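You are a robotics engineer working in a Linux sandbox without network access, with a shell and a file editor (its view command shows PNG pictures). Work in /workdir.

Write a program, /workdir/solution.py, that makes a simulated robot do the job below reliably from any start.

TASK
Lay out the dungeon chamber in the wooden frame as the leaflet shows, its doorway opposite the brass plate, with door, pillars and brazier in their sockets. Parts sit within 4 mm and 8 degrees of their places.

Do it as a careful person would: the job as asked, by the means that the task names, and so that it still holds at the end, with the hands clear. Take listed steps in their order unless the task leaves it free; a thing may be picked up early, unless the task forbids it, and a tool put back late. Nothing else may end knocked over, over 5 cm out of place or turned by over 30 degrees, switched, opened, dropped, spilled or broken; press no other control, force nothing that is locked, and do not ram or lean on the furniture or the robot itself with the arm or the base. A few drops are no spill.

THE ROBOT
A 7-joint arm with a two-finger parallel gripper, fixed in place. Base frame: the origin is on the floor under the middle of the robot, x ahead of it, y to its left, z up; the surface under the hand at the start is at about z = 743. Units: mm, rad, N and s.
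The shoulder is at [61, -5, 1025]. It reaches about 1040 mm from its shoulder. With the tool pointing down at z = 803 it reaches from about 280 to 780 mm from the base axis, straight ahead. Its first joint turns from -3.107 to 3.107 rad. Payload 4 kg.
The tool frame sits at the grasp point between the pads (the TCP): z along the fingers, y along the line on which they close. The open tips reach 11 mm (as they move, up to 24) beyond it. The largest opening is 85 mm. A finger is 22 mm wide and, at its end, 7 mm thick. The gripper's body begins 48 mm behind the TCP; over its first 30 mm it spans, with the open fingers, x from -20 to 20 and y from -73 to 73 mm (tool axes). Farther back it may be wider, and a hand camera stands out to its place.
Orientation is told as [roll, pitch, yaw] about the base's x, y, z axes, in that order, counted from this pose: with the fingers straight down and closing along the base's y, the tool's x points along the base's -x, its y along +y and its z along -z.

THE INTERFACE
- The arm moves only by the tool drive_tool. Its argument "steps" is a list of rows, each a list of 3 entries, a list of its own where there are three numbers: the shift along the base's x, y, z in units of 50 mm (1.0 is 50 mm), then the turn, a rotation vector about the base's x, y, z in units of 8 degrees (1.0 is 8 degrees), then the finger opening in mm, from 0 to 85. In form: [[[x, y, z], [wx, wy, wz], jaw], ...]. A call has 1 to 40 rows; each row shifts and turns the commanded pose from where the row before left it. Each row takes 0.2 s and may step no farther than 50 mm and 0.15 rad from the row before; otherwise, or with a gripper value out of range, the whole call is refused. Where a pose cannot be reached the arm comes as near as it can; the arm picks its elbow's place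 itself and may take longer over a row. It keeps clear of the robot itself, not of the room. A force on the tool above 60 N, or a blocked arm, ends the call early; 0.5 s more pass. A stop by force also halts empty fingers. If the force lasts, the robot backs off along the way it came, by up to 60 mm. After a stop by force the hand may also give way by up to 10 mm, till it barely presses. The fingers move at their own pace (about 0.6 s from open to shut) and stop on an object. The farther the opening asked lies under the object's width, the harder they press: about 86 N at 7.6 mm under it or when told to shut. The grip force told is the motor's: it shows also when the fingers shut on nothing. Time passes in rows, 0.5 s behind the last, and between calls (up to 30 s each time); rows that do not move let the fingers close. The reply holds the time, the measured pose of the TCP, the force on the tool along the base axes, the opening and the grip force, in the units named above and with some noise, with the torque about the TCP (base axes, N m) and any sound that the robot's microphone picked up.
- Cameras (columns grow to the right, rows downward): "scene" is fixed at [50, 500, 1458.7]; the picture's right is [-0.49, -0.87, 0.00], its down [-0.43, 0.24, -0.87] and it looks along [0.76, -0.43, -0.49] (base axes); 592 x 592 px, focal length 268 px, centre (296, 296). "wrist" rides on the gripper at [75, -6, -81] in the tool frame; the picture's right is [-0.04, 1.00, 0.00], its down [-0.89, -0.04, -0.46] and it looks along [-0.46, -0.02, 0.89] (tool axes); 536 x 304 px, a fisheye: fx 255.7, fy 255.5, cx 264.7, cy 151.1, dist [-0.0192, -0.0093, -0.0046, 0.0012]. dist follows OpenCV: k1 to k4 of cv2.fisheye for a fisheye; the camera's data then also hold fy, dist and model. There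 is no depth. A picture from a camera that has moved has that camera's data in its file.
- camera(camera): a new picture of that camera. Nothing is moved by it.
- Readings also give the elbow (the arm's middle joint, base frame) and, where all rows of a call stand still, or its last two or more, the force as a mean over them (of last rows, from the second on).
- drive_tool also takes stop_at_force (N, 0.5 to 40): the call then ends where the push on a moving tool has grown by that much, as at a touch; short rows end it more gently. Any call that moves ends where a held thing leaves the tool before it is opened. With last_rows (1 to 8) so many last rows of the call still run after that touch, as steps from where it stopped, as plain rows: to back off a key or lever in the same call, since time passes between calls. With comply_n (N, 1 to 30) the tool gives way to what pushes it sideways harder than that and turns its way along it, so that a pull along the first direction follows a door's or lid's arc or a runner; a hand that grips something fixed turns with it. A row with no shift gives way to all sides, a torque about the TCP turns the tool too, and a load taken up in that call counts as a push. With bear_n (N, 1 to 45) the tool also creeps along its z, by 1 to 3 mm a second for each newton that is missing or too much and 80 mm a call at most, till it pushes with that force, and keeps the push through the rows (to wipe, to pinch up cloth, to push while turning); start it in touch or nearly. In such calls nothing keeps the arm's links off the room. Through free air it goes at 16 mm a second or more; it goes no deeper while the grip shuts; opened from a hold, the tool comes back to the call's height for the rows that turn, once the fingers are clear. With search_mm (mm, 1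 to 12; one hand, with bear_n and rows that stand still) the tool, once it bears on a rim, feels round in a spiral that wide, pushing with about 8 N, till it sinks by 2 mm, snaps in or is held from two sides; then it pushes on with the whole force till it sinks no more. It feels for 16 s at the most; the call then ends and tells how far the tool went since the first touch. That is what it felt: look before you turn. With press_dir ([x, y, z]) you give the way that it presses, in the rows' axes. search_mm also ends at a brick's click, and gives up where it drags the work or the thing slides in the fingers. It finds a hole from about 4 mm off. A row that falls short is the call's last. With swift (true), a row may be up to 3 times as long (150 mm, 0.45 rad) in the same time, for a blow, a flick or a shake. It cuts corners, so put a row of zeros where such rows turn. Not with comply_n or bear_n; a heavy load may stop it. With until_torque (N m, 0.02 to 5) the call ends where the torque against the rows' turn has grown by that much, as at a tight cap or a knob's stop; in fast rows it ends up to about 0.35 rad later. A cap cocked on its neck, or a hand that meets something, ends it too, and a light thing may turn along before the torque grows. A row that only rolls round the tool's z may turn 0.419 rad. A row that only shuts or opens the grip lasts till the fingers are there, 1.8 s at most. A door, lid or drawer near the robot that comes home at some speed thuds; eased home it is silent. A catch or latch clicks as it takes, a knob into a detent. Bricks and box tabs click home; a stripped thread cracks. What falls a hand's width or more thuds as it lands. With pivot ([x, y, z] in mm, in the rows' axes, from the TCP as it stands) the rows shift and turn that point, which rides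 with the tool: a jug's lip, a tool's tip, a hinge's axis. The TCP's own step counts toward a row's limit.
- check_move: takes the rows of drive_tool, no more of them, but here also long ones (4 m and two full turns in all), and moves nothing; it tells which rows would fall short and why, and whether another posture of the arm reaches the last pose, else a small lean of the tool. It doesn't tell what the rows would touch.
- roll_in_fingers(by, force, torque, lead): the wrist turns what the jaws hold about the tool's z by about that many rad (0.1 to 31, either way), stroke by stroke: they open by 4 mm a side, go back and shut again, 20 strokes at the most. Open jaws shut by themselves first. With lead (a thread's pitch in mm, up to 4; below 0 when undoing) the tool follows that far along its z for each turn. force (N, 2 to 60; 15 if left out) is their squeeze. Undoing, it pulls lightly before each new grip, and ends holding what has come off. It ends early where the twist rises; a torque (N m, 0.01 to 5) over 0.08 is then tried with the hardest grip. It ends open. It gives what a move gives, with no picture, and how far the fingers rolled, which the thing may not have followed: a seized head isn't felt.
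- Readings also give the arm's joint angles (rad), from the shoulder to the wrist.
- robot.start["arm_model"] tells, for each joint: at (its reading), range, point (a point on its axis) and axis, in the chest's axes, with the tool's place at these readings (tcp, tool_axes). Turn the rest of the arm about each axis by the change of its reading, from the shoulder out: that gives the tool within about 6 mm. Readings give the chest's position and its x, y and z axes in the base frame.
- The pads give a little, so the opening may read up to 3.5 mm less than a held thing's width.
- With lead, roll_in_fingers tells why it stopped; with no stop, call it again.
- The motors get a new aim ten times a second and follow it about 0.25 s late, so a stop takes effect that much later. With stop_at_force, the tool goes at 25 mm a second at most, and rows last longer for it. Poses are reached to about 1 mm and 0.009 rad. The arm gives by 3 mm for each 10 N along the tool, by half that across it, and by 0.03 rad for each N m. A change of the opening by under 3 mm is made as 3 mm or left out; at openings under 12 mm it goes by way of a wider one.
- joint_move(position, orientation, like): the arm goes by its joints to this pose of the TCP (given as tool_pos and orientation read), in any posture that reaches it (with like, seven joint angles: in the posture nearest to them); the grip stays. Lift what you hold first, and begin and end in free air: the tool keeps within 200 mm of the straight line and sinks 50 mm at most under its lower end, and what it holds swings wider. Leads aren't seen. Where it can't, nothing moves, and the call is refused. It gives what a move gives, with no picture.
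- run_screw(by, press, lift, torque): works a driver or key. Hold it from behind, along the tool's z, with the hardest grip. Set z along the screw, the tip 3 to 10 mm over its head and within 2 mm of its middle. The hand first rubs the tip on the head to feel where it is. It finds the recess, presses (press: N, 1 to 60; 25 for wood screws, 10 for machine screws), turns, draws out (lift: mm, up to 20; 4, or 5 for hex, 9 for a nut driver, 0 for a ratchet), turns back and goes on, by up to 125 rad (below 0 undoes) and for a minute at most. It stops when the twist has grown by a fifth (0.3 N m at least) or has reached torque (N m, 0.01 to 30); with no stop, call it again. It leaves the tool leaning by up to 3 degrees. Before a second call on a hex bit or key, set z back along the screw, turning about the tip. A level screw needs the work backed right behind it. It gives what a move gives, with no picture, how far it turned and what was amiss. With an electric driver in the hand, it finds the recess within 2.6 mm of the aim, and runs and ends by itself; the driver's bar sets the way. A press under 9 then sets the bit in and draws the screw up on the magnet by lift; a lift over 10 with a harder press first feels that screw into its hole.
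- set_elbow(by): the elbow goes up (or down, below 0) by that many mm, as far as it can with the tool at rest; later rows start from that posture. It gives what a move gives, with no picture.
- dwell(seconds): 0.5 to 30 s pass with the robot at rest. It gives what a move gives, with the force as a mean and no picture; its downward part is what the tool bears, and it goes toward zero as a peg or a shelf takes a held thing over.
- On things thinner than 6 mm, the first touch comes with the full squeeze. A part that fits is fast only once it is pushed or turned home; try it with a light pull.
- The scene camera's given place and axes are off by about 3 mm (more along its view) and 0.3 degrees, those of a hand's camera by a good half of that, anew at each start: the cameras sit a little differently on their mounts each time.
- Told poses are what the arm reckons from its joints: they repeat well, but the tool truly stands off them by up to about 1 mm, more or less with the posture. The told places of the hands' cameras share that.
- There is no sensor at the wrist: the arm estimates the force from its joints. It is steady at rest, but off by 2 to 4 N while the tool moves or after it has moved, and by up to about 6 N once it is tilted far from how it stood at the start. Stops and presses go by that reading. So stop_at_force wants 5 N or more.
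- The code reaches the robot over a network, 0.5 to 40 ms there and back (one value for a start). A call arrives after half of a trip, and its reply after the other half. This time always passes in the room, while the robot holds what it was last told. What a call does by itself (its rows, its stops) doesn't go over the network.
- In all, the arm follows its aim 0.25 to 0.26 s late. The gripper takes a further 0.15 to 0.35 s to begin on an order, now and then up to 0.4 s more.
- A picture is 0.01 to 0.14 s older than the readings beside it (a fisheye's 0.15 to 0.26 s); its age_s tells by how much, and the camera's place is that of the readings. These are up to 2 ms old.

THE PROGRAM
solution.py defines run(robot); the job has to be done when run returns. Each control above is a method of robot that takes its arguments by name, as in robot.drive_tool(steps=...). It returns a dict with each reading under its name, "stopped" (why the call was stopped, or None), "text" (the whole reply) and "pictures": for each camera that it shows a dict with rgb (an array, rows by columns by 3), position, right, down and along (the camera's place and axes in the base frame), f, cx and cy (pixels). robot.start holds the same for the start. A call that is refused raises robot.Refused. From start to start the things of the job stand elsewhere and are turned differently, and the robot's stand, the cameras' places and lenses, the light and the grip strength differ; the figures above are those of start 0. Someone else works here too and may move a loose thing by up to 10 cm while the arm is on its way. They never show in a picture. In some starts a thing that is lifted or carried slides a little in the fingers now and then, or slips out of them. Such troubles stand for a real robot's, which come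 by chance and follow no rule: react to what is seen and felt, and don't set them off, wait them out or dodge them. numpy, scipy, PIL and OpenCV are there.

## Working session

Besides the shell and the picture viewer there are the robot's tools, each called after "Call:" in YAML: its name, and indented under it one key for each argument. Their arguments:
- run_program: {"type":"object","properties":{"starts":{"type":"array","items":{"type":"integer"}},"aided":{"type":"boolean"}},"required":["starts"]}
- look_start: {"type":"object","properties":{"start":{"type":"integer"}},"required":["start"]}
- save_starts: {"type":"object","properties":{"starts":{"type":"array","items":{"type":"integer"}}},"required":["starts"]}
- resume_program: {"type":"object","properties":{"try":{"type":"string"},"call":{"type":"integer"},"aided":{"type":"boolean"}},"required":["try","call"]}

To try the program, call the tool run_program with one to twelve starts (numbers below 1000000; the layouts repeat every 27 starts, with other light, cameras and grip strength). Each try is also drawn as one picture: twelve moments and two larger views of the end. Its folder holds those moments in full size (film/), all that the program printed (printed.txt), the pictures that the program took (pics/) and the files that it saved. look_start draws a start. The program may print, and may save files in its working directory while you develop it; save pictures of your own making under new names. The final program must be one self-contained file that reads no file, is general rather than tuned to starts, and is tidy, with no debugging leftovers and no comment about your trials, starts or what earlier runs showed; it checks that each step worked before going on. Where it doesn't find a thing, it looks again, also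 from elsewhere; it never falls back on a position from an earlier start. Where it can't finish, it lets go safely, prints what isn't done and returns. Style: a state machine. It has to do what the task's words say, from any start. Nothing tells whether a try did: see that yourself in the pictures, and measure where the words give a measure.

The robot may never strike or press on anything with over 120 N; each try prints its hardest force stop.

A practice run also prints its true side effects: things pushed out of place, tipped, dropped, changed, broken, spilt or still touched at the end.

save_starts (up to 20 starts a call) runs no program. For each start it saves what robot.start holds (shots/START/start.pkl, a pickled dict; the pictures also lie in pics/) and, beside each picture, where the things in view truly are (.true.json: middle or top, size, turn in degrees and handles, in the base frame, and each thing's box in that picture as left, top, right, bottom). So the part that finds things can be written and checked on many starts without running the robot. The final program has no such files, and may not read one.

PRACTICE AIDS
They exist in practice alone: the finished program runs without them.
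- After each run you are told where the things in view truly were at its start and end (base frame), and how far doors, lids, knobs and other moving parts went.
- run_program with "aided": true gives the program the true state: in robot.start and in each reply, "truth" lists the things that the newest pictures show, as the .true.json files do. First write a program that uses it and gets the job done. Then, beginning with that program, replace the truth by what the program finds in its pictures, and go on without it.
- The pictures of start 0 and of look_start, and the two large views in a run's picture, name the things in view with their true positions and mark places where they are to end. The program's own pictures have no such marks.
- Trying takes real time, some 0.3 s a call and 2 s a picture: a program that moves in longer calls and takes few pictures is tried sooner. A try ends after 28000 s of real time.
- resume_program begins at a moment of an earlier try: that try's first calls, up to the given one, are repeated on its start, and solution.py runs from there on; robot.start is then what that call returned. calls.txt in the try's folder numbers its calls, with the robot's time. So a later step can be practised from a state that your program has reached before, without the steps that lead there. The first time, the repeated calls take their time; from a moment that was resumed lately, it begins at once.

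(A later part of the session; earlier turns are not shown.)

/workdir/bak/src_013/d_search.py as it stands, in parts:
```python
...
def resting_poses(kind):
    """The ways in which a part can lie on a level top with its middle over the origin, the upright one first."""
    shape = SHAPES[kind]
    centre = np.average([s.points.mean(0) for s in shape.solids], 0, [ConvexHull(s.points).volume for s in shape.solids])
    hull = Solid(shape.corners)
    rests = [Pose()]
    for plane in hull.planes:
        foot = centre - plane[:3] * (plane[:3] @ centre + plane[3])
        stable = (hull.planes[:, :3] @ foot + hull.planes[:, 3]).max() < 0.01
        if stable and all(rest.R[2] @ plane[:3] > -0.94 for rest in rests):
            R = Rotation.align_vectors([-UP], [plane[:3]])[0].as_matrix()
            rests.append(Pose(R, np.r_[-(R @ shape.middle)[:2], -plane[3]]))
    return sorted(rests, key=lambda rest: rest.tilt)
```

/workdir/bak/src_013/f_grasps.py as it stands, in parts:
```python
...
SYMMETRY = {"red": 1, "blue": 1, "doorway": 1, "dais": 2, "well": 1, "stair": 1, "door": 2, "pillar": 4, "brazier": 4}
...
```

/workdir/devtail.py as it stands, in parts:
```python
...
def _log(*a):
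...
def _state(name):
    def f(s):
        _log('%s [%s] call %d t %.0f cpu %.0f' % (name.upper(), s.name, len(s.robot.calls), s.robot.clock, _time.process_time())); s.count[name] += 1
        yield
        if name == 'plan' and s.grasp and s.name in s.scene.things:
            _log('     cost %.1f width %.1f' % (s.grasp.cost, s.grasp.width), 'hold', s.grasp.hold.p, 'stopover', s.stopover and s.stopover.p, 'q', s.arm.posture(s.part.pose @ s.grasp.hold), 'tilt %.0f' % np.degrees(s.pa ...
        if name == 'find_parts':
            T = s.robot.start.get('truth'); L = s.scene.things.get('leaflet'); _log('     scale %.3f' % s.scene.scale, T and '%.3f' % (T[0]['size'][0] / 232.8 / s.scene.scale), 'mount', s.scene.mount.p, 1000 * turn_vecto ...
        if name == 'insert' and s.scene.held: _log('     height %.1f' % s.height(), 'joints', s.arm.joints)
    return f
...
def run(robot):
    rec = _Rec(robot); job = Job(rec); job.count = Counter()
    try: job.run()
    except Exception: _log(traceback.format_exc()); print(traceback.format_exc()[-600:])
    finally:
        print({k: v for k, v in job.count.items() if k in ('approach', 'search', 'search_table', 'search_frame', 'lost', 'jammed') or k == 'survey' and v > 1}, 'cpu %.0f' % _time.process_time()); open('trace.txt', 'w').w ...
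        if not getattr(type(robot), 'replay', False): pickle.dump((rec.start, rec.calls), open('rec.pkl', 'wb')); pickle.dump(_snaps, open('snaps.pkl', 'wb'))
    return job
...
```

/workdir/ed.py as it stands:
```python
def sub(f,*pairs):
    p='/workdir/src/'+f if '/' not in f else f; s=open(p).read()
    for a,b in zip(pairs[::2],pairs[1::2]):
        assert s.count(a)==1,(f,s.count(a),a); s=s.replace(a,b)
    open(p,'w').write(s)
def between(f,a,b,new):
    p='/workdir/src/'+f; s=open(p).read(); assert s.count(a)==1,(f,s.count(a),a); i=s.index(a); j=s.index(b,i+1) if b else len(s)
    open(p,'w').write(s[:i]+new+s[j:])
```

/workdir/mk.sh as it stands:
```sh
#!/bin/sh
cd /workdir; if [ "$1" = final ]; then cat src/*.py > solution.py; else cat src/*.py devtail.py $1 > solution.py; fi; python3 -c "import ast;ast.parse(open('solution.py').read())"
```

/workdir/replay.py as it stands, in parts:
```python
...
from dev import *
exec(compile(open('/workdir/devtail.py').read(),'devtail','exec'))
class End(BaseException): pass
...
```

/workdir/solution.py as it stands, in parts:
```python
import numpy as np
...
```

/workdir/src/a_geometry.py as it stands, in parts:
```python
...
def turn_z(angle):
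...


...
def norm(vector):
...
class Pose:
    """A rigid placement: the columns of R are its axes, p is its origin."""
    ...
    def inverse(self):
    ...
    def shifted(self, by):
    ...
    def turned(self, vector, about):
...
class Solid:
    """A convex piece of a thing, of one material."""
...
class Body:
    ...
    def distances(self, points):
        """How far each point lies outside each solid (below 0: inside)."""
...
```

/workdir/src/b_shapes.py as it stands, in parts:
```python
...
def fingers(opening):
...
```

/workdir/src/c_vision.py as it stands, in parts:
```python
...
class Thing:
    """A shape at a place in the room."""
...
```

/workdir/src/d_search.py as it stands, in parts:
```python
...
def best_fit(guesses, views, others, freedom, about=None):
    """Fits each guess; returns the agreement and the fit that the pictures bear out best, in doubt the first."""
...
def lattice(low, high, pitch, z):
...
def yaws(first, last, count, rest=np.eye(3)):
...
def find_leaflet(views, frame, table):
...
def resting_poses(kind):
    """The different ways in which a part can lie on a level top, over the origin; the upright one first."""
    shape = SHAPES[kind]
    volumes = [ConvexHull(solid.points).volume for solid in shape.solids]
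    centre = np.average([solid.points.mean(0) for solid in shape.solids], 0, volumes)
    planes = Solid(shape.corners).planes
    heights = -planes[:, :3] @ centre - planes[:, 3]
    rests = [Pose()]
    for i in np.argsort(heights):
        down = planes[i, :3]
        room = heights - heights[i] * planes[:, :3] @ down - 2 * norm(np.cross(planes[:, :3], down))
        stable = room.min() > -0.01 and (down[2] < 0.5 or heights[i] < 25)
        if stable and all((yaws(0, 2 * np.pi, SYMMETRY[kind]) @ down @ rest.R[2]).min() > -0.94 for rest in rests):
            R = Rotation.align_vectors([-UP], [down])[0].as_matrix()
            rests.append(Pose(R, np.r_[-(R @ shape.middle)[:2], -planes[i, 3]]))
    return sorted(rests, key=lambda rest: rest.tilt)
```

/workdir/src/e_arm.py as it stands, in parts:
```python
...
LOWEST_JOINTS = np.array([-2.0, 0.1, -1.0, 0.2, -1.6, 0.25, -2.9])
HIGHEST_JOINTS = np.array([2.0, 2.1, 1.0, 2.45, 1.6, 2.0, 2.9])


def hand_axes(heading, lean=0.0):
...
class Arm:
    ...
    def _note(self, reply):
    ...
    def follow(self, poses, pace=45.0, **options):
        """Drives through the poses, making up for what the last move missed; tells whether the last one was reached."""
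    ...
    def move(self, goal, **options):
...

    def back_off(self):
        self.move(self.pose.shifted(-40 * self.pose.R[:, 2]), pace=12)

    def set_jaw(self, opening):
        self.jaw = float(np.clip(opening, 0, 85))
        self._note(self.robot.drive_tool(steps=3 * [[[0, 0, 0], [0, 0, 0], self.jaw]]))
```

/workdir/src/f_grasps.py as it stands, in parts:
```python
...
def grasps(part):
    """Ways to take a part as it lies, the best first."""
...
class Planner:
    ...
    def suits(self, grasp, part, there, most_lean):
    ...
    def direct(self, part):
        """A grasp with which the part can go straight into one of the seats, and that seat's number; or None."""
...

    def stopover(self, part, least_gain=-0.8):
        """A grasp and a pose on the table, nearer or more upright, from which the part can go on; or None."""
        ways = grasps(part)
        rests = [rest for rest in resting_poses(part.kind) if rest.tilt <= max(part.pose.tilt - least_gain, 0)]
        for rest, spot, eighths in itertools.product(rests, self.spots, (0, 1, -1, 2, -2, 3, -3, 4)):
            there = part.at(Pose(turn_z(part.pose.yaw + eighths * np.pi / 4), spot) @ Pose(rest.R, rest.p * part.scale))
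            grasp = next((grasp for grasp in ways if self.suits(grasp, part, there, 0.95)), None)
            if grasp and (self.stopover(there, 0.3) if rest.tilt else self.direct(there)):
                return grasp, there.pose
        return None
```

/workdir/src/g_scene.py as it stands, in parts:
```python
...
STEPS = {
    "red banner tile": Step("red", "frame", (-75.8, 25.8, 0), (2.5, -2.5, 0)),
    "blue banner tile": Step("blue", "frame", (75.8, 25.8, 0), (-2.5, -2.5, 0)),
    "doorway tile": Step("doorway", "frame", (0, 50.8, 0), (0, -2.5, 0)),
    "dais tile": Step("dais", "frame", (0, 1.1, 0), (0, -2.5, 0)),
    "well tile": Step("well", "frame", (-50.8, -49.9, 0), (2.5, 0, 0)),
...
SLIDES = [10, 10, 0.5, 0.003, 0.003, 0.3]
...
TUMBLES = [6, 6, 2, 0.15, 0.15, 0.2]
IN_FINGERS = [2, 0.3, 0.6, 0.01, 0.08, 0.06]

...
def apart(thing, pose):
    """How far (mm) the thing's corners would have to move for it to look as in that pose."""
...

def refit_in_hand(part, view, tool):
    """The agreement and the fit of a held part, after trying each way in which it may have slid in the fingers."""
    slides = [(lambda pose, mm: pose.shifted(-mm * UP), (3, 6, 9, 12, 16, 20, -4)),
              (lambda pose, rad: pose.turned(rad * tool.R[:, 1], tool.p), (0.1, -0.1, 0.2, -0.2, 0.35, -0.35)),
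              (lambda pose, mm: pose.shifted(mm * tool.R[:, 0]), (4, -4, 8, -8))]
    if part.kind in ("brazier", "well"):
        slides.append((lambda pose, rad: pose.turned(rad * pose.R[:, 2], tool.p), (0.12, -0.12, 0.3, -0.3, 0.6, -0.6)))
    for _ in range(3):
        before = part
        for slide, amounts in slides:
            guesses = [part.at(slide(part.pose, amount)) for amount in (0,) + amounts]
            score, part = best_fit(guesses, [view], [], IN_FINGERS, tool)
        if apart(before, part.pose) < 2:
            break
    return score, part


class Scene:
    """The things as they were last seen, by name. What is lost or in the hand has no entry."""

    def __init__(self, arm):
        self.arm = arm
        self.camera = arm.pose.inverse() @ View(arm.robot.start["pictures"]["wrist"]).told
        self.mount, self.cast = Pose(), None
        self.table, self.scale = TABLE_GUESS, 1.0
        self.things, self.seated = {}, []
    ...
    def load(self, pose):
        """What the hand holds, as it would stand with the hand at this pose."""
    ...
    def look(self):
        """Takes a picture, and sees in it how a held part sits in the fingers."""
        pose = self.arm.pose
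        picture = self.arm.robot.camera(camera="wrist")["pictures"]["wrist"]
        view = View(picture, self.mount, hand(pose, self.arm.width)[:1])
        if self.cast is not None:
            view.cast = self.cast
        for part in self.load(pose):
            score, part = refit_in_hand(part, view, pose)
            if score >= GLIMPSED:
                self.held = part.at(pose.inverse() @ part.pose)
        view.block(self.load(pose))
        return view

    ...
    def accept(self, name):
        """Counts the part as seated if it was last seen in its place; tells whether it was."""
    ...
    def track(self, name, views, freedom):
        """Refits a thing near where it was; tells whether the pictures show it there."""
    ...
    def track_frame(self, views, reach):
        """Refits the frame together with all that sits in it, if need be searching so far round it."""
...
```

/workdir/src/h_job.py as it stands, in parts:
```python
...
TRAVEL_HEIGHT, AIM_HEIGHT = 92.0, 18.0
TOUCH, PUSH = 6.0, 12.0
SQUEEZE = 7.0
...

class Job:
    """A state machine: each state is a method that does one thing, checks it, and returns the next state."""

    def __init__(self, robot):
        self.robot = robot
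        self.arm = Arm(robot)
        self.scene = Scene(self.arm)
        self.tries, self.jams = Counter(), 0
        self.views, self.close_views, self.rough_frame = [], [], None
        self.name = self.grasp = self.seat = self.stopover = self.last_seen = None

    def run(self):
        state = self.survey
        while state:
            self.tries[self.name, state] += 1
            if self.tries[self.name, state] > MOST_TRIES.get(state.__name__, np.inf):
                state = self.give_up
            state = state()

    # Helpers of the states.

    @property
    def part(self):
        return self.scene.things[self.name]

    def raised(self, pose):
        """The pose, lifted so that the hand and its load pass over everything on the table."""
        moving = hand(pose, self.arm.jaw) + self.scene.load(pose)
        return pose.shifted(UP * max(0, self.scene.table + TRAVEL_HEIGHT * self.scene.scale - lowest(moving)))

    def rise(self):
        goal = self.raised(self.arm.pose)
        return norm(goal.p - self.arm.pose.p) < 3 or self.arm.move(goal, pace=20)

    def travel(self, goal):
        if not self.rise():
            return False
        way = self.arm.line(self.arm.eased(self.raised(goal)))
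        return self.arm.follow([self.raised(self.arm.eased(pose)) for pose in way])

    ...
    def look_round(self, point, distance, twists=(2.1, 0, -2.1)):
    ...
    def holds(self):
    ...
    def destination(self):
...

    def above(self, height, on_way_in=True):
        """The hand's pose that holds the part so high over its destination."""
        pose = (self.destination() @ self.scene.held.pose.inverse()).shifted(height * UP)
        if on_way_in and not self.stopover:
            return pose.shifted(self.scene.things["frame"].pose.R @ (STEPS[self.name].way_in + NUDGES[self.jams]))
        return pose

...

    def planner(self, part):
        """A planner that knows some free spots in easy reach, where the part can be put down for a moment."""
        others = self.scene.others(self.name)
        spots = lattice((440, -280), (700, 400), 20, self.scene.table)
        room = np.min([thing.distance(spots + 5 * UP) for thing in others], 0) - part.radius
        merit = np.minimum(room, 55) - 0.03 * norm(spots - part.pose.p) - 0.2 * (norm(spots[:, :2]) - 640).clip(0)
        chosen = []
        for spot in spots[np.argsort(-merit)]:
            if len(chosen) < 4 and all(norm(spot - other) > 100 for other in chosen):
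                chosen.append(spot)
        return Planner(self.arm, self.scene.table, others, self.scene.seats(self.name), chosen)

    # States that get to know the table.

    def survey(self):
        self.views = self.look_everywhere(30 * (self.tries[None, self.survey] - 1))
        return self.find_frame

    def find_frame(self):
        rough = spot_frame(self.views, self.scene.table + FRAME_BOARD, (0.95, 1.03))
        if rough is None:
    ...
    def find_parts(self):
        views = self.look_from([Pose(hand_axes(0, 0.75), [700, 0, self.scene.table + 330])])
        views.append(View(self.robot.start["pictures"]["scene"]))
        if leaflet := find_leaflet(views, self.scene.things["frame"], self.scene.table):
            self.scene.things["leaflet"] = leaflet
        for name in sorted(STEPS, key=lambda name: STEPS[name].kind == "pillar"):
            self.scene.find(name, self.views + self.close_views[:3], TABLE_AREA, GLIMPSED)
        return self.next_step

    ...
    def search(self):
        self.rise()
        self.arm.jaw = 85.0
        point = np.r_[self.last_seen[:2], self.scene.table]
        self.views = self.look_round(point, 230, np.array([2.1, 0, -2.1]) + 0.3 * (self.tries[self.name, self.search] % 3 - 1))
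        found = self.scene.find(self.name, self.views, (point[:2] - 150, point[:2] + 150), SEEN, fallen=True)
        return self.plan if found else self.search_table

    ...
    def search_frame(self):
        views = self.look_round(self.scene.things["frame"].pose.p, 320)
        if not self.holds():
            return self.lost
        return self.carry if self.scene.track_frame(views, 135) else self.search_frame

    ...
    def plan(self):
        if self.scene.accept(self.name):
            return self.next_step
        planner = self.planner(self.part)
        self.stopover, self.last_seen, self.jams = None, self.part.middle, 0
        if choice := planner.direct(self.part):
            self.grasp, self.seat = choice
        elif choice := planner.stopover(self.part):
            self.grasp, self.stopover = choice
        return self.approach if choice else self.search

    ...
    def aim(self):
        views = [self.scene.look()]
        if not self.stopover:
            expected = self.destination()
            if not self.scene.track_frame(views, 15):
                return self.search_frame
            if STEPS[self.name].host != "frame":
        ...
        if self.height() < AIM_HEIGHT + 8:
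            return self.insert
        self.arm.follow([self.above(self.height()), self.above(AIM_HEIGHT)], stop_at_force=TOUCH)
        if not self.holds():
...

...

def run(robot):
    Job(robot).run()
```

```bash
cd /workdir && cat > e1.py <<'E'
from ed import *
sub('e_arm.py','''    def back_off(self):''','''    def bear(self, force):
        """Pushes straight down with that force, and goes on doing so."""
        self._note(self.robot.drive_tool(steps=self._still(5), bear_n=force, press_dir=[0, 0, -1]))
        self.aim = self.pose.shifted(-GIVE * force * UP)

    def back_off(self):''',
'''        self._note(self.robot.drive_tool(steps=3 * [[[0, 0, 0], [0, 0, 0], self.jaw]]))
''','''        self._note(self.robot.drive_tool(steps=self._still(3)))

    def _still(self, count):
        return count * [[[0, 0, 0], [0, 0, 0], self.jaw]]
''','''2.0, 2.9])
''','''2.0, 2.9])
GIVE = 0.4  # mm for each newton
''')
between('g_scene.py','def refit_in_hand','class Scene','''def refit_in_hand(part, view, tool):
    """The agreement and the fit of a held part, after trying each way in which it may have slid in the fingers."""
    freedom = IN_FINGERS
    slides = [(lambda pose, mm: pose.shifted(-mm * UP), (3, 6, 9, 12, 16)),
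              (lambda pose, rad: pose.turned(rad * tool.R[:, 1], tool.p), (0.1, -0.1, 0.2, -0.2))]
    if part.kind not in ("brazier", "pillar"):
        slides.append((lambda pose, mm: pose.shifted(mm * tool.R[:, 0]), (4, -4)))
    if part.kind in ("brazier", "well"):
        freedom = ROLLS_IN_FINGERS
        slides.append((lambda pose, rad: pose.turned(rad * pose.R[:, 2], tool.p), (0.12, -0.12, 0.3, -0.3, 0.6, -0.6)))
    for _ in range(2):
        before = part
        for slide, amounts in slides:
            guesses = [part.at(slide(part.pose, amount)) for amount in (0,) + amounts]
            score, part = best_fit(guesses, [view], [], freedom, tool)
        if apart(before, part.pose) < 2:
            break
    return score, part


''')
sub('g_scene.py','IN_FINGERS = [2, 0.3, 0.6, 0.01, 0.08, 0.06]','IN_FINGERS = [2, 0.3, 0.6, 0.01, 0.08, 0.008]\nROLLS_IN_FINGERS = [2, 0.3, 0.6, 0.01, 0.08, 0.06]',
'''        """Takes a picture, and sees in it how a held part sits in the fingers."""''','''        """Takes a picture, and sees in it how a held part sits in the fingers (but for the door, which shows edge-on)."""''',
'''        for part in self.load(pose):
            score, part = refit_in_hand(part, view, pose)
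''','''        if self.held and self.held.kind != "door":
            score, part = refit_in_hand(self.load(pose)[0], view, pose)
''')
between('f_grasps.py','    def stopover(','','''    def stopover(self, part, least_gain=-0.8):
        """A grasp and a pose on the table, nearer or more upright, from which the part can go on; or None."""
        ways = grasps(part)
        for there in self._put_down(part, max(part.pose.tilt - least_gain, 0)):
            grasp = next((grasp for grasp in ways if self.suits(grasp, part, there, 0.95)), None)
            if grasp and (self.stopover(there, 0.3) if there.pose.tilt else self.direct(there)):
                return grasp, there.pose
        return None

    def parking(self, part, grasp):
        """A pose on the table in which a part that is held upright can be left; or None."""
        return next((there.pose for there in self._put_down(part, 0) if self.suits(grasp, there, there, 0.95)), None)

    def _put_down(self, part, most_tilt):
        """The part, in each way in which it can be put on a free spot."""
        rests = [rest for rest in resting_poses(part.kind) if rest.tilt <= most_tilt]
        for rest, spot, eighths in itertools.product(rests, self.spots, (0, 1, -1, 2, -2, 3, -3, 4)):
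            yield part.at(Pose(turn_z(part.pose.yaw + eighths * np.pi / 4), spot) @ Pose(rest.R, rest.p * part.scale))
''')
between('d_search.py','    planes = Solid(shape.corners).planes','','''    hull = Solid(shape.corners)
    planes = hull.planes
    heights = -planes[:, :3] @ centre - planes[:, 3]
    areas = norm(np.cross(*np.diff(hull.triangles, axis=1).swapaxes(0, 1))) / 2
    rests = [Pose()]
    for i in np.argsort(heights):
        down = planes[i, :3]
        balanced = (heights - heights[i] * planes[:, :3] @ down).min() > -0.01
        broad = areas[hull.normals @ down > 0.999].sum() > 0.45 * heights[i] ** 2
        new = all((yaws(0, 2 * np.pi, SYMMETRY[kind]) @ down @ rest.R[2]).min() > -0.94 for rest in rests)
        if balanced and broad and new:
            R = Rotation.align_vectors([-UP], [down])[0].as_matrix()
            rests.append(Pose(R, np.r_[-(R @ shape.middle)[:2], -planes[i, 3]]))
    return sorted(rests, key=lambda rest: rest.tilt)
''')
between('h_job.py','TOUCH, PUSH = ','class Job','''TOUCH, PUSH = 6.0, 10.0
SQUEEZE = 7.0
SUNK, CATCH = 2.3, 1.3
MOST_MISSES = 6
MOST_TRIES = {"survey": 3, "search": 12, "search_table": 3, "search_frame": 4, "approach": 20, "carry": 20, "aim": 40,
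              "inspect": 4}


def next_try(misses):
    """How far beside the aim a part is most likely to drop in, given the offsets at which it did not."""
    offsets = lattice((-4, -4), (4, 4), 0.5, 0)
    odds = np.exp(-(norm(offsets) / 2) ** 2)
    for miss in misses:
        odds[np.abs(offsets - miss)[:, :2].max(1) < CATCH] *= 0.05
    return offsets[((np.abs(offsets[:, None] - offsets).max(2) < CATCH) @ odds).argmax()]


''')
sub('h_job.py','self.tries, self.jams = Counter(), 0','self.tries, self.misses = Counter(), []',
'''            state = state()
''','''            try:
                state = state()
            except self.robot.Refused as refusal:
                print("A move was refused:", refusal)
                state = None if state == self.give_up else self.give_up
''',
'self.stopover, self.last_seen, self.jams = None, self.part.middle, 0','self.stopover, self.last_seen, self.misses = None, self.part.middle, []')
between('h_job.py','    def above(','    def planner','''    def above(self, height, aside=(0, 0, 0)):
        """The hand's pose that holds the part so high over its destination, and so far beside it in the frame's axes."""
        return (self.destination() @ self.scene.held.pose.inverse()).shifted(height * UP + self.frame.pose.R @ aside)

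    def way_in(self):
        return np.zeros(3) if self.stopover else np.array(STEPS[self.name].way_in)

    def offset(self):
        """Where the held part stands from its destination, in the frame's axes."""
        return (self.arm.pose(self.scene.held.pose.p) - self.destination().p) @ self.frame.pose.R

    def height(self):
        return self.offset()[2]

''')
sub('h_job.py','''    def raised(self''','''    @property
    def frame(self):
        return self.scene.things["frame"]

    def raised(self''','find_leaflet(views, self.scene.things["frame"],','find_leaflet(views, self.frame,','self.look_round(self.scene.things["frame"].pose.p, 320)','self.look_round(self.frame.pose.p, 320)',
'''        chosen = []
        for spot in spots[np.argsort(-merit)]:
            if len(chosen) < 4 and all(norm(spot - other) > 100 for other in chosen):
''','''        chosen = []
        for spot in spots[np.argsort(-merit)]:
            if len(chosen) < 4 and all(norm(spot - other) > 100 for other in chosen + self.blocked_spots):
''','self.tries, self.misses = Counter(), []','self.tries, self.misses, self.blocked_spots = Counter(), [], []')
between('h_job.py','        self.arm.follow([self.above(self.height())','def run(robot)','''        self.arm.follow([self.above(height, self.way_in()) for height in (self.height(), AIM_HEIGHT)], stop_at_force=TOUCH)
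        if not self.holds():
            return self.lost
        return self.put_aside if self.arm.stopped else self.aim

    def lower(self):
        aside = self.way_in() + next_try(self.misses)
        if self.arm.move(self.above(max(self.height() - 7, 8), aside), stop_at_force=TOUCH):
            self.arm.move(self.above(-12, aside), pace=2, stop_at_force=TOUCH)
        if not self.holds():
            return self.lost
        if not self.arm.stopped or self.height() > 12:
            return self.put_aside
        return self.let_go if self.stopover else self.press

    def press(self):
        self.arm.bear(PUSH)
        offset = self.offset() - self.way_in()
        sunk = offset[2] < SUNK
        self.arm.move(self.arm.pose.shifted((0 if sunk else 14) * UP), pace=6)
        if not self.holds():
            return self.lost
        if sunk:
            return self.close_up if self.way_in().any() else self.let_go
        self.misses.append(offset)
        return self.lower if len(self.misses) < MOST_MISSES else self.put_aside

    def close_up(self):
        self.arm.follow([self.arm.pose.shifted(2 * UP), self.above(2)], pace=2, stop_at_force=TOUCH)
        self.arm.move(self.arm.pose.shifted(-12 * UP), pace=2, stop_at_force=PUSH)
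        return self.let_go if self.holds() else self.lost

    def put_aside(self):
        """The part does not go down as expected: it is set on the table, to be seen and taken anew."""
        self.rise()
        if not self.holds():
            return self.lost
        if self.stopover:
            self.blocked_spots.append(self.stopover.p)
        self.stopover, self.misses = self.parking(), []
        return self.carry

    def let_go(self):
        if self.scene.held:
            there = self.destination().shifted(self.frame.pose.R @ (self.offset() * [1, 1, 0]))
            self.scene.things[self.name], self.scene.held = self.scene.held.at(there), None
        self.last_seen = self.part.middle
        self.arm.set_jaw(self.grasp.opening)
        self.arm.back_off()
        return self.check

    def check(self):
        if not self.scene.track(self.name, [self.scene.look()], SLIDES if self.stopover else TUMBLES):
            return self.search
        if self.stopover:
            return self.plan
        return self.next_step if self.scene.accept(self.name) else self.search

    # Last states.

    def inspect(self):
        self.arm.jaw = 85.0
        views = self.look_round(self.frame.pose.p, 250)
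        if not self.scene.track_frame(views, 135):
            return self.inspect
        for name in STEPS:
            self.scene.seated.remove(name)
            if not (self.scene.track(name, views, TUMBLES) and self.scene.accept(name)):
                self.name = name
                self.last_seen = self.part.middle
                return self.search
        return self.finish

    def finish(self):
        self.travel(self.arm.pose.shifted(80 * UP))
        print("The chamber is laid out.")

    def give_up(self):
        missing = [name for name in STEPS if name not in self.scene.seated]
        print("Not done:", ", ".join(missing) or "the last check of the chamber")
        if self.scene.held and self.holds():
            self.stopover = self.parking()
            self.travel(self.above(0))
            self.arm.move(self.above(-12), stop_at_force=TOUCH)
            self.let_go()
        self.rise()


''')
sub('h_job.py','return self.insert','return self.lower','''    # States that get to know''','''    def parking(self):
        part = self.scene.held.at(self.destination())
        return self.planner(part).parking(part, self.grasp) or self.stopover

    # States that get to know''','''        self.arm.jaw = 85.0
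        views = self.look_round(self.frame''','''        self.rise()
        self.arm.jaw = 85.0
        views = self.look_round(self.frame''')
sub('f_grasps.py','''        """A pose on the table in which a part that is held upright can be left; or None."""
        return next((there.pose for there in self._put_down(part, 0) if self.suits(grasp, there, there, 0.95)), None)''',
'''        """A pose on the table in which a part that is held with this grasp can be left; or None."""
        places = self._put_down(part, part.pose.tilt + 0.1)
        return next((there.pose for there in places if self.suits(grasp, there, there, 0.95)), None)''')
sub('/workdir/devtail.py',"if name == 'insert' and s.scene.held: _log('     height %.1f' % s.height(), 'joints', s.arm.joints)","if name in ('lower', 'press', 'close_up') and s.scene.held: _log('     offset', s.offset(), 'F', s.arm.force, 'misses', *s.misses[-1:])\n        if name == 'press' and s.misses and s.height() > 5: s.count['miss'] += 1","'jammed'","'put_aside', 'miss'","k == 'survey' and v > 1","k in ('survey', 'inspect') and v > 1")
E
python3 e1.py && ./mk.sh && cat > t3.py <<'E'
from dev import *
np.set_printoptions(precision=2,suppress=True)
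for k in SYMMETRY: print(k,[ -r.R[2] for r in resting_poses(k)])
m=[]
for i in range(7): m.append(next_try(m))
print(np.array(m)[:,:2].T)
E
python3 t3.py
```

```text
red [array([-0., -0., -1.]), array([-1.  , -0.  ,  0.03]), array([ 1.  , -0.  ,  0.03]), array([0.  , 1.  , 0.03]), array([ 0.65, -0.28,  0.71]), array([-0., -0.,  1.])]
blue [array([-0., -0., -1.]), array([ 1.  , -0.  ,  0.03]), array([-1.  , -0.  ,  0.03]), array([0.  , 1.  , 0.03]), array([-0.65, -0.28,  0.71]), array([-0., -0.,  1.])]
doorway [array([-0., -0., -1.]), array([0.  , 1.  , 0.03]), array([-1.  , -0.  ,  0.03]), array([ 1.  , -0.  ,  0.03]), array([-0.  , -0.68,  0.73])]
dais [array([-0., -0., -1.]), array([-0.  , -0.87,  0.5 ]), array([ 0., -0.,  1.])]
well [array([-0., -0., -1.]), array([0.  , 1.  , 0.03]), array([-0.  , -1.  ,  0.03]), array([-1.  , -0.  ,  0.03]), array([ 0.29, -0.  ,  0.96])]
stair [array([-0., -0., -1.]), array([-0.  , -1.  ,  0.03]), array([0.  , 1.  , 0.03]), array([ 1.  , -0.  ,  0.03]), array([-0.41, -0.  ,  0.91])]
door [array([-0., -0., -1.]), array([-0.  , -1.  ,  0.05])]
pillar [array([-0., -0., -1.]), array([-1., -0.,  0.])]
brazier [array([-0., -0., -1.]), array([-0.99, -0.  , -0.11])]
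[[ 0.  -1.   1.  -1.5  1.5 -2.5  0.5]
 [ 0.  -1.   1.   1.5 -1.5 -0.5  2.5]]
```

```bash
cd /workdir && cat > t3.py <<'E'
from dev import *
np.set_printoptions(precision=3,suppress=True)
shape=SHAPES['door']
volumes = [ConvexHull(solid.points).volume for solid in shape.solids]
centre = np.average([solid.points.mean(0) for solid in shape.solids], 0, volumes); print(centre)
E
python3 t3.py
```

```text
[ 0.    0.   36.95]
```

```bash
cd /workdir && cat > e1.py <<'E'
from ed import *
between('d_search.py','    volumes = [ConvexHull','    hull = Solid(shape.corners)','''    points = np.random.default_rng(0).uniform(shape.low, shape.high, (20000, 3))
    centre = points[shape.distances(points).min(1) < 0].mean(0)
''')
E
python3 e1.py; cat > t3.py <<'E'
from dev import *
np.set_printoptions(precision=2,suppress=True)
for k in SYMMETRY: print(k,*[ -r.R[2]+0 for r in resting_poses(k)])
E
python3 t3.py; ./mk.sh
```

```text
red [ 0.  0. -1.] [-1.    0.    0.03] [1.   0.   0.03] [0.   1.   0.03] [ 0.65 -0.28  0.71] [ 0. -0.  1.]
blue [ 0.  0. -1.] [1.   0.   0.03] [-1.    0.    0.03] [0.   1.   0.03] [-0.65 -0.28  0.71] [ 0. -0.  1.]
doorway [ 0.  0. -1.] [0.   1.   0.03] [1.   0.   0.03] [-1.    0.    0.03] [ 0.   -0.68  0.73]
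dais [ 0.  0. -1.] [0.   0.87 0.5 ] [0. 0. 1.]
well [ 0.  0. -1.] [0.   1.   0.03] [ 0.   -1.    0.03] [-1.    0.    0.03] [0.29 0.   0.96]
stair [ 0.  0. -1.] [0.   1.   0.03] [ 0.   -1.    0.03] [1.   0.   0.03] [-0.41  0.    0.91]
door [ 0.  0. -1.] [ 1.  0. -0.] [0.   1.   0.05]
pillar [ 0.  0. -1.] [1. 0. 0.]
brazier [ 0.  0. -1.] [ 0.    0.99 -0.11]
```

Call:
run_program:
  starts: [2,3,6,10,11,1]
  aided: true

```text
start 2: the program ran to its end; ended at 289 s after 156 calls; force stops 0; side effects: crypt door is still touched; picture: runs/018_start2/film.png
truly, at the start (base frame, mm): terrain frame middle [636.0, -21.0, 747.0], turned -114.0 degrees; red banner tile middle [771.0, 139.0, 759.0], turned -81.0 degrees; blue banner tile middle [426.0, -259.0, 759.0], turned -139.0 degrees; doorway tile middle [530.0, 69.0, 759.0], turned 63.0 degrees; dais tile middle [658.0, 300.0, 750.0], turned 0.0 degrees; well tile middle [681.0, -271.0, 759.0], turned 59.0 degrees; stair tile middle [583.0, -266.0, 759.0], turned -35.0 degrees; arched door middle [764.0, 250.0, 765.0], turned -108.0 degrees; stone pillar middle [564.0, -341.0, 764.0], turned -84.0 degrees; stone pillar middle [606.0, 160.0, 764.0], turned -96.0 degrees; brazier middle [522.0, -326.0, 759.0], turned -124.0 degrees
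truly, at the end (base frame, mm): terrain frame middle [636.0, -21.0, 747.0], turned -114.0 degrees; red banner tile middle [687.0, 34.0, 770.0], turned -114.0 degrees; blue banner tile middle [630.0, -95.0, 770.0], turned -114.0 degrees; doorway tile middle [680.0, -40.0, 770.0], turned -114.0 degrees; dais tile middle [637.0, -20.0, 761.0], turned 66.0 degrees; well tile middle [613.0, 42.0, 770.0], turned -114.0 degrees; stair tile middle [575.0, -43.0, 770.0], turned -114.0 degrees; arched door middle [691.0, -44.0, 849.0], turned -114.0 degrees; stone pillar middle [564.0, -341.0, 764.0], turned -84.0 degrees; stone pillar middle [606.0, 160.0, 764.0], turned -96.0 degrees; brazier middle [522.0, -326.0, 759.0], turned -124.0 degrees; leaflet middle [928.0, -86.0, 864.0], turned -91.0 degrees
*k); next(ctx); r = f(self, *a, **k)
                                               ~^^^^^^^^^^^^^^^
  File "solution.py", line 1495, in aim
    views = [self.scene.look()]
             ~~~~~~~~~~~~~~~^^
  File "solution.py", line 1631, in g
    try: ctx.send(r)
         ~~~~~~~~^^^
  File "solution.py", line 1675, in _look
    if b: _log('     held q%.2f/%.2f' % (_q[0], max(_q)), 'd', s.held.pose(b.pose.inverse().p), np.degrees(turn_vector(s.held.pose.R @ b.pose.R.T)), _err(s.arm.robot, s.load(s.arm.pose)[0]))
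                                         ~~^^^
IndexError: list index out of range

{'approach': 7} cpu 42

start 3: the program ran to its end; ended at 287 s after 156 calls; force stops 0; side effects: crypt door is still touched; picture: runs/018_start3/film.png
truly, at the start (base frame, mm): terrain frame middle [625.0, 39.0, 751.0], turned -105.0 degrees; red banner tile middle [507.0, 208.0, 764.0], turned -174.0 degrees; blue banner tile middle [586.0, -222.0, 764.0], turned -84.0 degrees; doorway tile middle [715.0, -273.0, 764.0], turned -84.0 degrees; dais tile middle [614.0, 295.0, 754.0], turned 2.0 degrees; well tile middle [557.0, -323.0, 764.0], turned 19.0 degrees; stair tile middle [794.0, 201.0, 764.0], turned 17.0 degrees; arched door middle [824.0, 277.0, 770.0], turned -127.0 degrees; stone pillar middle [660.0, -334.0, 769.0], turned -90.0 degrees; stone pillar middle [629.0, -391.0, 769.0], turned -91.0 degrees; brazier middle [673.0, 192.0, 764.0], turned -119.0 degrees
truly, at the end (base frame, mm): terrain frame middle [625.0, 39.0, 751.0], turned -105.0 degrees; red banner tile middle [669.0, 105.0, 776.0], turned -106.0 degrees; blue banner tile middle [630.0, -40.0, 776.0], turned -105.0 degrees; doorway tile middle [673.0, 25.0, 776.0], turned -106.0 degrees; dais tile middle [626.0, 39.0, 766.0], turned 74.0 degrees; well tile middle [591.0, 101.0, 776.0], turned -106.0 degrees; stair tile middle [565.0, 5.0, 776.0], turned -105.0 degrees; arched door middle [685.0, 21.0, 860.0], turned -106.0 degrees; stone pillar middle [660.0, -334.0, 769.0], turned -90.0 degrees; stone pillar middle [629.0, -391.0, 769.0], turned -91.0 degrees; brazier middle [673.0, 192.0, 764.0], turned -119.0 degrees; leaflet middle [935.0, -121.0, 879.0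], turned -90.0 degrees
*k); next(ctx); r = f(self, *a, **k)
                                               ~^^^^^^^^^^^^^^^
  File "solution.py", line 1495, in aim
    views = [self.scene.look()]
             ~~~~~~~~~~~~~~~^^
  File "solution.py", line 1631, in g
    try: ctx.send(r)
         ~~~~~~~~^^^
  File "solution.py", line 1675, in _look
    if b: _log('     held q%.2f/%.2f' % (_q[0], max(_q)), 'd', s.held.pose(b.pose.inverse().p), np.degrees(turn_vector(s.held.pose.R @ b.pose.R.T)), _err(s.arm.robot, s.load(s.arm.pose)[0]))
                                         ~~^^^
IndexError: list index out of range

{'approach': 7} cpu 42

start 6: the program ran to its end; ended at 338 s after 180 calls; force stops 0; side effects: crypt door is still touched; picture: runs/018_start6/film.png
truly, at the start (base frame, mm): terrain frame middle [630.0, 102.0, 751.0], turned -66.0 degrees; red banner tile middle [751.0, -163.0, 765.0], turned 7.0 degrees; blue banner tile middle [746.0, 314.0, 765.0], turned 106.0 degrees; doorway tile middle [440.0, -145.0, 765.0], turned -7.0 degrees; dais tile middle [619.0, 433.0, 755.0], turned 6.0 degrees; well tile middle [611.0, -109.0, 765.0], turned 11.0 degrees; stair tile middle [547.0, 310.0, 765.0], turned -78.0 degrees; arched door middle [770.0, 419.0, 772.0], turned -63.0 degrees; stone pillar middle [572.0, -307.0, 771.0], turned -83.0 degrees; stone pillar middle [628.0, 321.0, 771.0], turned -84.0 degrees; brazier middle [675.0, -256.0, 765.0], turned -119.0 degrees
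truly, at the end (base frame, mm): terrain frame middle [704.0, 93.0, 751.0], turned -66.0 degrees; red banner tile middle [696.0, 177.0, 777.0], turned -66.0 degrees; blue banner tile middle [761.0, 30.0, 777.0], turned -66.0 degrees; doorway tile middle [753.0, 113.0, 777.0], turned -66.0 degrees; dais tile middle [705.0, 92.0, 767.0], turned -66.0 degrees; well tile middle [634.0, 120.0, 777.0], turned -66.0 degrees; stair tile middle [678.0, 24.0, 777.0], turned -66.0 degrees; arched door middle [520.0, 340.0, 867.0], turned -19.0 degrees; stone pillar middle [572.0, -307.0, 771.0], turned -83.0 degrees; stone pillar middle [628.0, 321.0, 771.0], turned -84.0 degrees; brazier middle [675.0, -256.0, 765.0], turned -119.0 degrees
*k); next(ctx); r = f(self, *a, **k)
                                               ~^^^^^^^^^^^^^^^
  File "solution.py", line 1495, in aim
    views = [self.scene.look()]
             ~~~~~~~~~~~~~~~^^
  File "solution.py", line 1631, in g
    try: ctx.send(r)
         ~~~~~~~~^^^
  File "solution.py", line 1675, in _look
    if b: _log('     held q%.2f/%.2f' % (_q[0], max(_q)), 'd', s.held.pose(b.pose.inverse().p), np.degrees(turn_vector(s.held.pose.R @ b.pose.R.T)), _err(s.arm.robot, s.load(s.arm.pose)[0]))
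                                         ~~^^^
IndexError: list index out of range

{'approach': 8, 'search_frame': 1} cpu 45

start 10: the program ran to its end; ended at 342 s after 181 calls; force stops 0; side effects: crypt door is still touched; picture: runs/018_start10/film.png
truly, at the start (base frame, mm): terrain frame middle [618.0, 85.0, 752.0], turned -88.0 degrees; red banner tile middle [735.0, 255.0, 766.0], turned -94.0 degrees; blue banner tile middle [578.0, 301.0, 766.0], turned 137.0 degrees; doorway tile middle [524.0, -203.0, 766.0], turned 16.0 degrees; dais tile middle [487.0, 431.0, 755.0], turned 10.0 degrees; well tile middle [579.0, -118.0, 766.0], turned -2.0 degrees; stair tile middle [713.0, -164.0, 766.0], turned -86.0 degrees; arched door middle [769.0, 368.0, 772.0], turned -58.0 degrees; stone pillar middle [641.0, -171.0, 771.0], turned -94.0 degrees; stone pillar middle [693.0, 316.0, 771.0], turned -47.0 degrees; brazier middle [669.0, -362.0, 766.0], turned -104.0 degrees
truly, at the end (base frame, mm): terrain frame middle [618.0, 85.0, 752.0], turned -88.0 degrees; red banner tile middle [642.0, 166.0, 778.0], turned -88.0 degrees; blue banner tile middle [648.0, 6.0, 778.0], turned -88.0 degrees; doorway tile middle [671.0, 87.0, 778.0], turned -88.0 degrees; dais tile middle [619.0, 86.0, 768.0], turned 92.0 degrees; well tile middle [563.0, 137.0, 778.0], turned -88.0 degrees; stair tile middle [566.0, 31.0, 778.0], turned -88.0 degrees; arched door middle [561.0, 301.0, 869.0], turned -59.0 degrees; stone pillar middle [641.0, -171.0, 771.0], turned -94.0 degrees; stone pillar middle [693.0, 316.0, 771.0], turned -47.0 degrees; brazier middle [669.0, -362.0, 766.0], turned -104.0 degrees
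*k); next(ctx); r = f(self, *a, **k)
                                               ~^^^^^^^^^^^^^^^
  File "solution.py", line 1495, in aim
    views = [self.scene.look()]
             ~~~~~~~~~~~~~~~^^
  File "solution.py", line 1631, in g
    try: ctx.send(r)
         ~~~~~~~~^^^
  File "solution.py", line 1675, in _look
    if b: _log('     held q%.2f/%.2f' % (_q[0], max(_q)), 'd', s.held.pose(b.pose.inverse().p), np.degrees(turn_vector(s.held.pose.R @ b.pose.R.T)), _err(s.arm.robot, s.load(s.arm.pose)[0]))
                                         ~~^^^
IndexError: list index out of range

{'approach': 9, 'lost': 2, 'search': 2} cpu 50

start 11: the program ran to its end; ended at 306 s after 168 calls; force stops 0; side effects: crypt door is still touched; picture: runs/018_start11/film.png
truly, at the start (base frame, mm): terrain frame middle [632.0, 52.0, 750.0], turned -127.0 degrees; red banner tile middle [755.0, 220.0, 763.0], turned -100.0 degrees; blue banner tile middle [738.0, -227.0, 763.0], turned -172.0 degrees; doorway tile middle [549.0, -161.0, 763.0], turned -179.0 degrees; dais tile middle [598.0, 359.0, 753.0], turned -14.0 degrees; well tile middle [562.0, 244.0, 763.0], turned -117.0 degrees; stair tile middle [529.0, -239.0, 763.0], turned -170.0 degrees; arched door middle [603.0, -279.0, 769.0], turned -132.0 degrees; stone pillar middle [703.0, 338.0, 768.0], turned -107.0 degrees; stone pillar middle [598.0, -399.0, 768.0], turned -140.0 degrees; brazier middle [626.0, 227.0, 763.0], turned -110.0 degrees
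truly, at the end (base frame, mm): terrain frame middle [632.0, 52.0, 750.0], turned -127.0 degrees; red banner tile middle [698.0, 97.0, 775.0], turned -127.0 degrees; blue banner tile middle [608.0, -23.0, 775.0], turned -127.0 degrees; doorway tile middle [673.0, 22.0, 775.0], turned -127.0 degrees; dais tile middle [634.0, 52.0, 765.0], turned 53.0 degrees; well tile middle [622.0, 122.0, 775.0], turned -127.0 degrees; stair tile middle [564.0, 42.0, 775.0], turned -127.0 degrees; arched door middle [683.0, 15.0, 860.0], turned -126.0 degrees; stone pillar middle [703.0, 338.0, 768.0], turned -107.0 degrees; stone pillar middle [598.0, -399.0, 768.0], turned -140.0 degrees; brazier middle [626.0, 227.0, 763.0], turned -110.0 degrees; leaflet middle [975.0, 97.0, 866.0], turned -100.0 degrees
*k); next(ctx); r = f(self, *a, **k)
                                               ~^^^^^^^^^^^^^^^
  File "solution.py", line 1495, in aim
    views = [self.scene.look()]
             ~~~~~~~~~~~~~~~^^
  File "solution.py", line 1631, in g
    try: ctx.send(r)
         ~~~~~~~~^^^
  File "solution.py", line 1675, in _look
    if b: _log('     held q%.2f/%.2f' % (_q[0], max(_q)), 'd', s.held.pose(b.pose.inverse().p), np.degrees(turn_vector(s.held.pose.R @ b.pose.R.T)), _err(s.arm.robot, s.load(s.arm.pose)[0]))
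                                         ~~^^^
IndexError: list index out of range

{'approach': 8, 'lost': 1, 'search': 1} cpu 48

start 1: the program ran to its end; ended at 291 s after 156 calls; force stops 0; side effects: crypt door is still touched; picture: runs/018_start1/film.png
truly, at the start (base frame, mm): terrain frame middle [611.0, 159.0, 745.0], turned -80.0 degrees; red banner tile middle [741.0, 382.0, 759.0], turned -47.0 degrees; blue banner tile middle [446.0, 290.0, 759.0], turned 1.0 degrees; doorway tile middle [536.0, -43.0, 759.0], turned -7.0 degrees; dais tile middle [501.0, 487.0, 749.0], turned -19.0 degrees; well tile middle [525.0, -125.0, 759.0], turned -178.0 degrees; stair tile middle [684.0, -34.0, 759.0], turned -95.0 degrees; arched door middle [620.0, 437.0, 766.0], turned -95.0 degrees; stone pillar middle [656.0, -175.0, 765.0], turned -79.0 degrees; stone pillar middle [613.0, -132.0, 765.0], turned -95.0 degrees; brazier middle [704.0, 536.0, 759.0], turned -87.0 degrees
truly, at the end (base frame, mm): terrain frame middle [611.0, 159.0, 745.0], turned -80.0 degrees; red banner tile middle [624.0, 242.0, 772.0], turned -80.0 degrees; blue banner tile middle [651.0, 85.0, 772.0], turned -81.0 degrees; doorway tile middle [663.0, 168.0, 772.0], turned -81.0 degrees; dais tile middle [612.0, 160.0, 762.0], turned 99.0 degrees; well tile middle [550.0, 203.0, 772.0], turned -80.0 degrees; stair tile middle [568.0, 99.0, 772.0], turned -81.0 degrees; arched door middle [679.0, 170.0, 861.0], turned -81.0 degrees; stone pillar middle [656.0, -175.0, 765.0], turned -79.0 degrees; stone pillar middle [613.0, -132.0, 765.0], turned -95.0 degrees; brazier middle [704.0, 536.0, 759.0], turned -87.0 degrees; leaflet middle [942.0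, 129.0, 865.0], turned -90.0 degrees
*k); next(ctx); r = f(self, *a, **k)
                                               ~^^^^^^^^^^^^^^^
  File "solution.py", line 1495, in aim
    views = [self.scene.look()]
             ~~~~~~~~~~~~~~~^^
  File "solution.py", line 1631, in g
    try: ctx.send(r)
         ~~~~~~~~^^^
  File "solution.py", line 1675, in _look
    if b: _log('     held q%.2f/%.2f' % (_q[0], max(_q)), 'd', s.held.pose(b.pose.inverse().p), np.degrees(turn_vector(s.held.pose.R @ b.pose.R.T)), _err(s.arm.robot, s.load(s.arm.pose)[0]))
                                         ~~^^^
IndexError: list index out of range

{'approach': 7} cpu 41
```

```bash
cd /workdir && sed -i "s/(_q\[0\], max(_q))/((_q + [0])[0], max(_q + [0]))/" devtail.py && cat > mkres.py <<'E'
"""python3 mkres.py RUN PART 'INJECT-dict'  -> builds solution.py that resumes before PART; prints the call number.
INJECT: {part name: [(where, (dx,dy,dz), rotvec), ...]}; where = 'here'|'seat'|(x,y); each entry is used up by one direct carry"""
import sys,os,pickle,re,base64
run,part=sys.argv[1:3]; inject=sys.argv[3] if len(sys.argv)>3 else '{}'
code='''
_INJECT = %s
_carry = Job.carry
@functools.wraps(_carry)
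def _carry2(s):
    if _INJECT.get(s.name) and not s.stopover:
        where, d, rot = _INJECT[s.name].pop(0)
        pose = s.arm.pose if where == 'here' else s.above(0) if where == 'seat' else Pose(s.arm.pose.R, [*where, s.arm.pose.p[2]])
        pose = s.raised(pose.turned(rot, pose.p)); s.travel(pose.shifted(s.frame.pose.R @ d))
        if d[2] < 0: s.arm.move(s.arm.pose.shifted(d[2] * UP), stop_at_force=TOUCH)
        j = s.arm.jaw; s.arm.set_jaw(j + 22); s.arm.set_jaw(j); _log('INJECTED DROP')
        if not s.holds(): return s.lost
    return _carry(s)
Job.carry = _carry2
''' % inject
if run!='-':
    start,C=pickle.load(open(f'runs/{run}/rec.pkl','rb')); S=pickle.load(open(f'runs/{run}/snaps.pkl','rb'))
    call=[int(re.search(r'call (\d+)',l).group(1)) for l in open(f'runs/{run}/trace.txt') if l.startswith(f'PLAN [{part}]')][0]
    s=[s for s in S if s['call']>call][0]; assert C[call-1][0]=='camera'
    st={k:v for k,v in start.items() if k not in('pictures','truth','text')}
    code+='''
import base64
_S, _ST = pickle.loads(base64.b64decode(%r))
_ainit = Arm.__init__
def _ainit2(s, robot):
    real = robot.start; robot.start = _ST; _ainit(s, robot); robot.start = real
    s._note(robot.dwell(seconds=0.5)); s.aim = s.pose; s.jaw = min(85, s.width)
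Arm.__init__ = _ainit2
def survey(s):
    c = s.scene; c.mount = Pose(*_S['mount']); c.cast, c.table, c.scale, c.seated = _S['cast'], _S['table'], _S['scale'], _S['seated']
    c.things = {n: Thing(k, SHAPES[k], Pose(R, p), sc) for n, (k, R, p, sc) in _S['things'].items()}
    return s.next_step
Job.survey = survey
''' % base64.b64encode(pickle.dumps((s,st)))
    print('resume',run,'at call',call)
open('extra.py','w').write(code); os.system('./mk.sh extra.py')
E
python3 mkres.py 018_start6 door "{'door':[('here',(0,0,0),(0.2,0.2,0))],'left pillar':[('seat',(10,0,0),(0.1,0.2,0))],'brazier':[('seat',(0,-25,0),(0.2,0,0))]}"
```

```text
resume 018_start6 at call 171
```

Call:
resume_program:
  try: "018_start6"
  call: 171
  aided: true

```text
start 6: the program ran to its end; ended at 791 s after 186 calls; force stops 0; side effects: none; picture: runs/019_start6/film.png
truly, at the start (base frame, mm): terrain frame middle [630.0, 102.0, 751.0], turned -66.0 degrees; red banner tile middle [751.0, -163.0, 765.0], turned 7.0 degrees; blue banner tile middle [746.0, 314.0, 765.0], turned 106.0 degrees; doorway tile middle [440.0, -145.0, 765.0], turned -7.0 degrees; dais tile middle [619.0, 433.0, 755.0], turned 6.0 degrees; well tile middle [611.0, -109.0, 765.0], turned 11.0 degrees; stair tile middle [547.0, 310.0, 765.0], turned -78.0 degrees; arched door middle [770.0, 419.0, 772.0], turned -63.0 degrees; stone pillar middle [572.0, -307.0, 771.0], turned -83.0 degrees; stone pillar middle [628.0, 321.0, 771.0], turned -84.0 degrees; brazier middle [675.0, -256.0, 765.0], turned -119.0 degrees
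truly, at the end (base frame, mm): terrain frame middle [704.0, 93.0, 751.0], turned -66.0 degrees; red banner tile middle [696.0, 177.0, 777.0], turned -66.0 degrees; blue banner tile middle [761.0, 30.0, 777.0], turned -66.0 degrees; doorway tile middle [753.0, 114.0, 777.0], turned -66.0 degrees; dais tile middle [705.0, 92.0, 767.0], turned -66.0 degrees; well tile middle [634.0, 120.0, 777.0], turned -66.0 degrees; stair tile middle [678.0, 24.0, 777.0], turned -66.0 degrees; arched door middle [767.0, 120.0, 789.0], turned -66.0 degrees; stone pillar middle [521.0, 41.0, 750.0], turned -56.0 degrees; stone pillar middle [628.0, 321.0, 771.0], turned -84.0 degrees; brazier middle [675.0, -256.0, 765.0], turned -119.0 degrees; leaflet middle [952.0, 28.0, 865.0], turned -97.0 degrees
Not done: left pillar, right pillar, brazier
{'approach': 8, 'lost': 2, 'search': 6, 'search_table': 3} cpu 181
```

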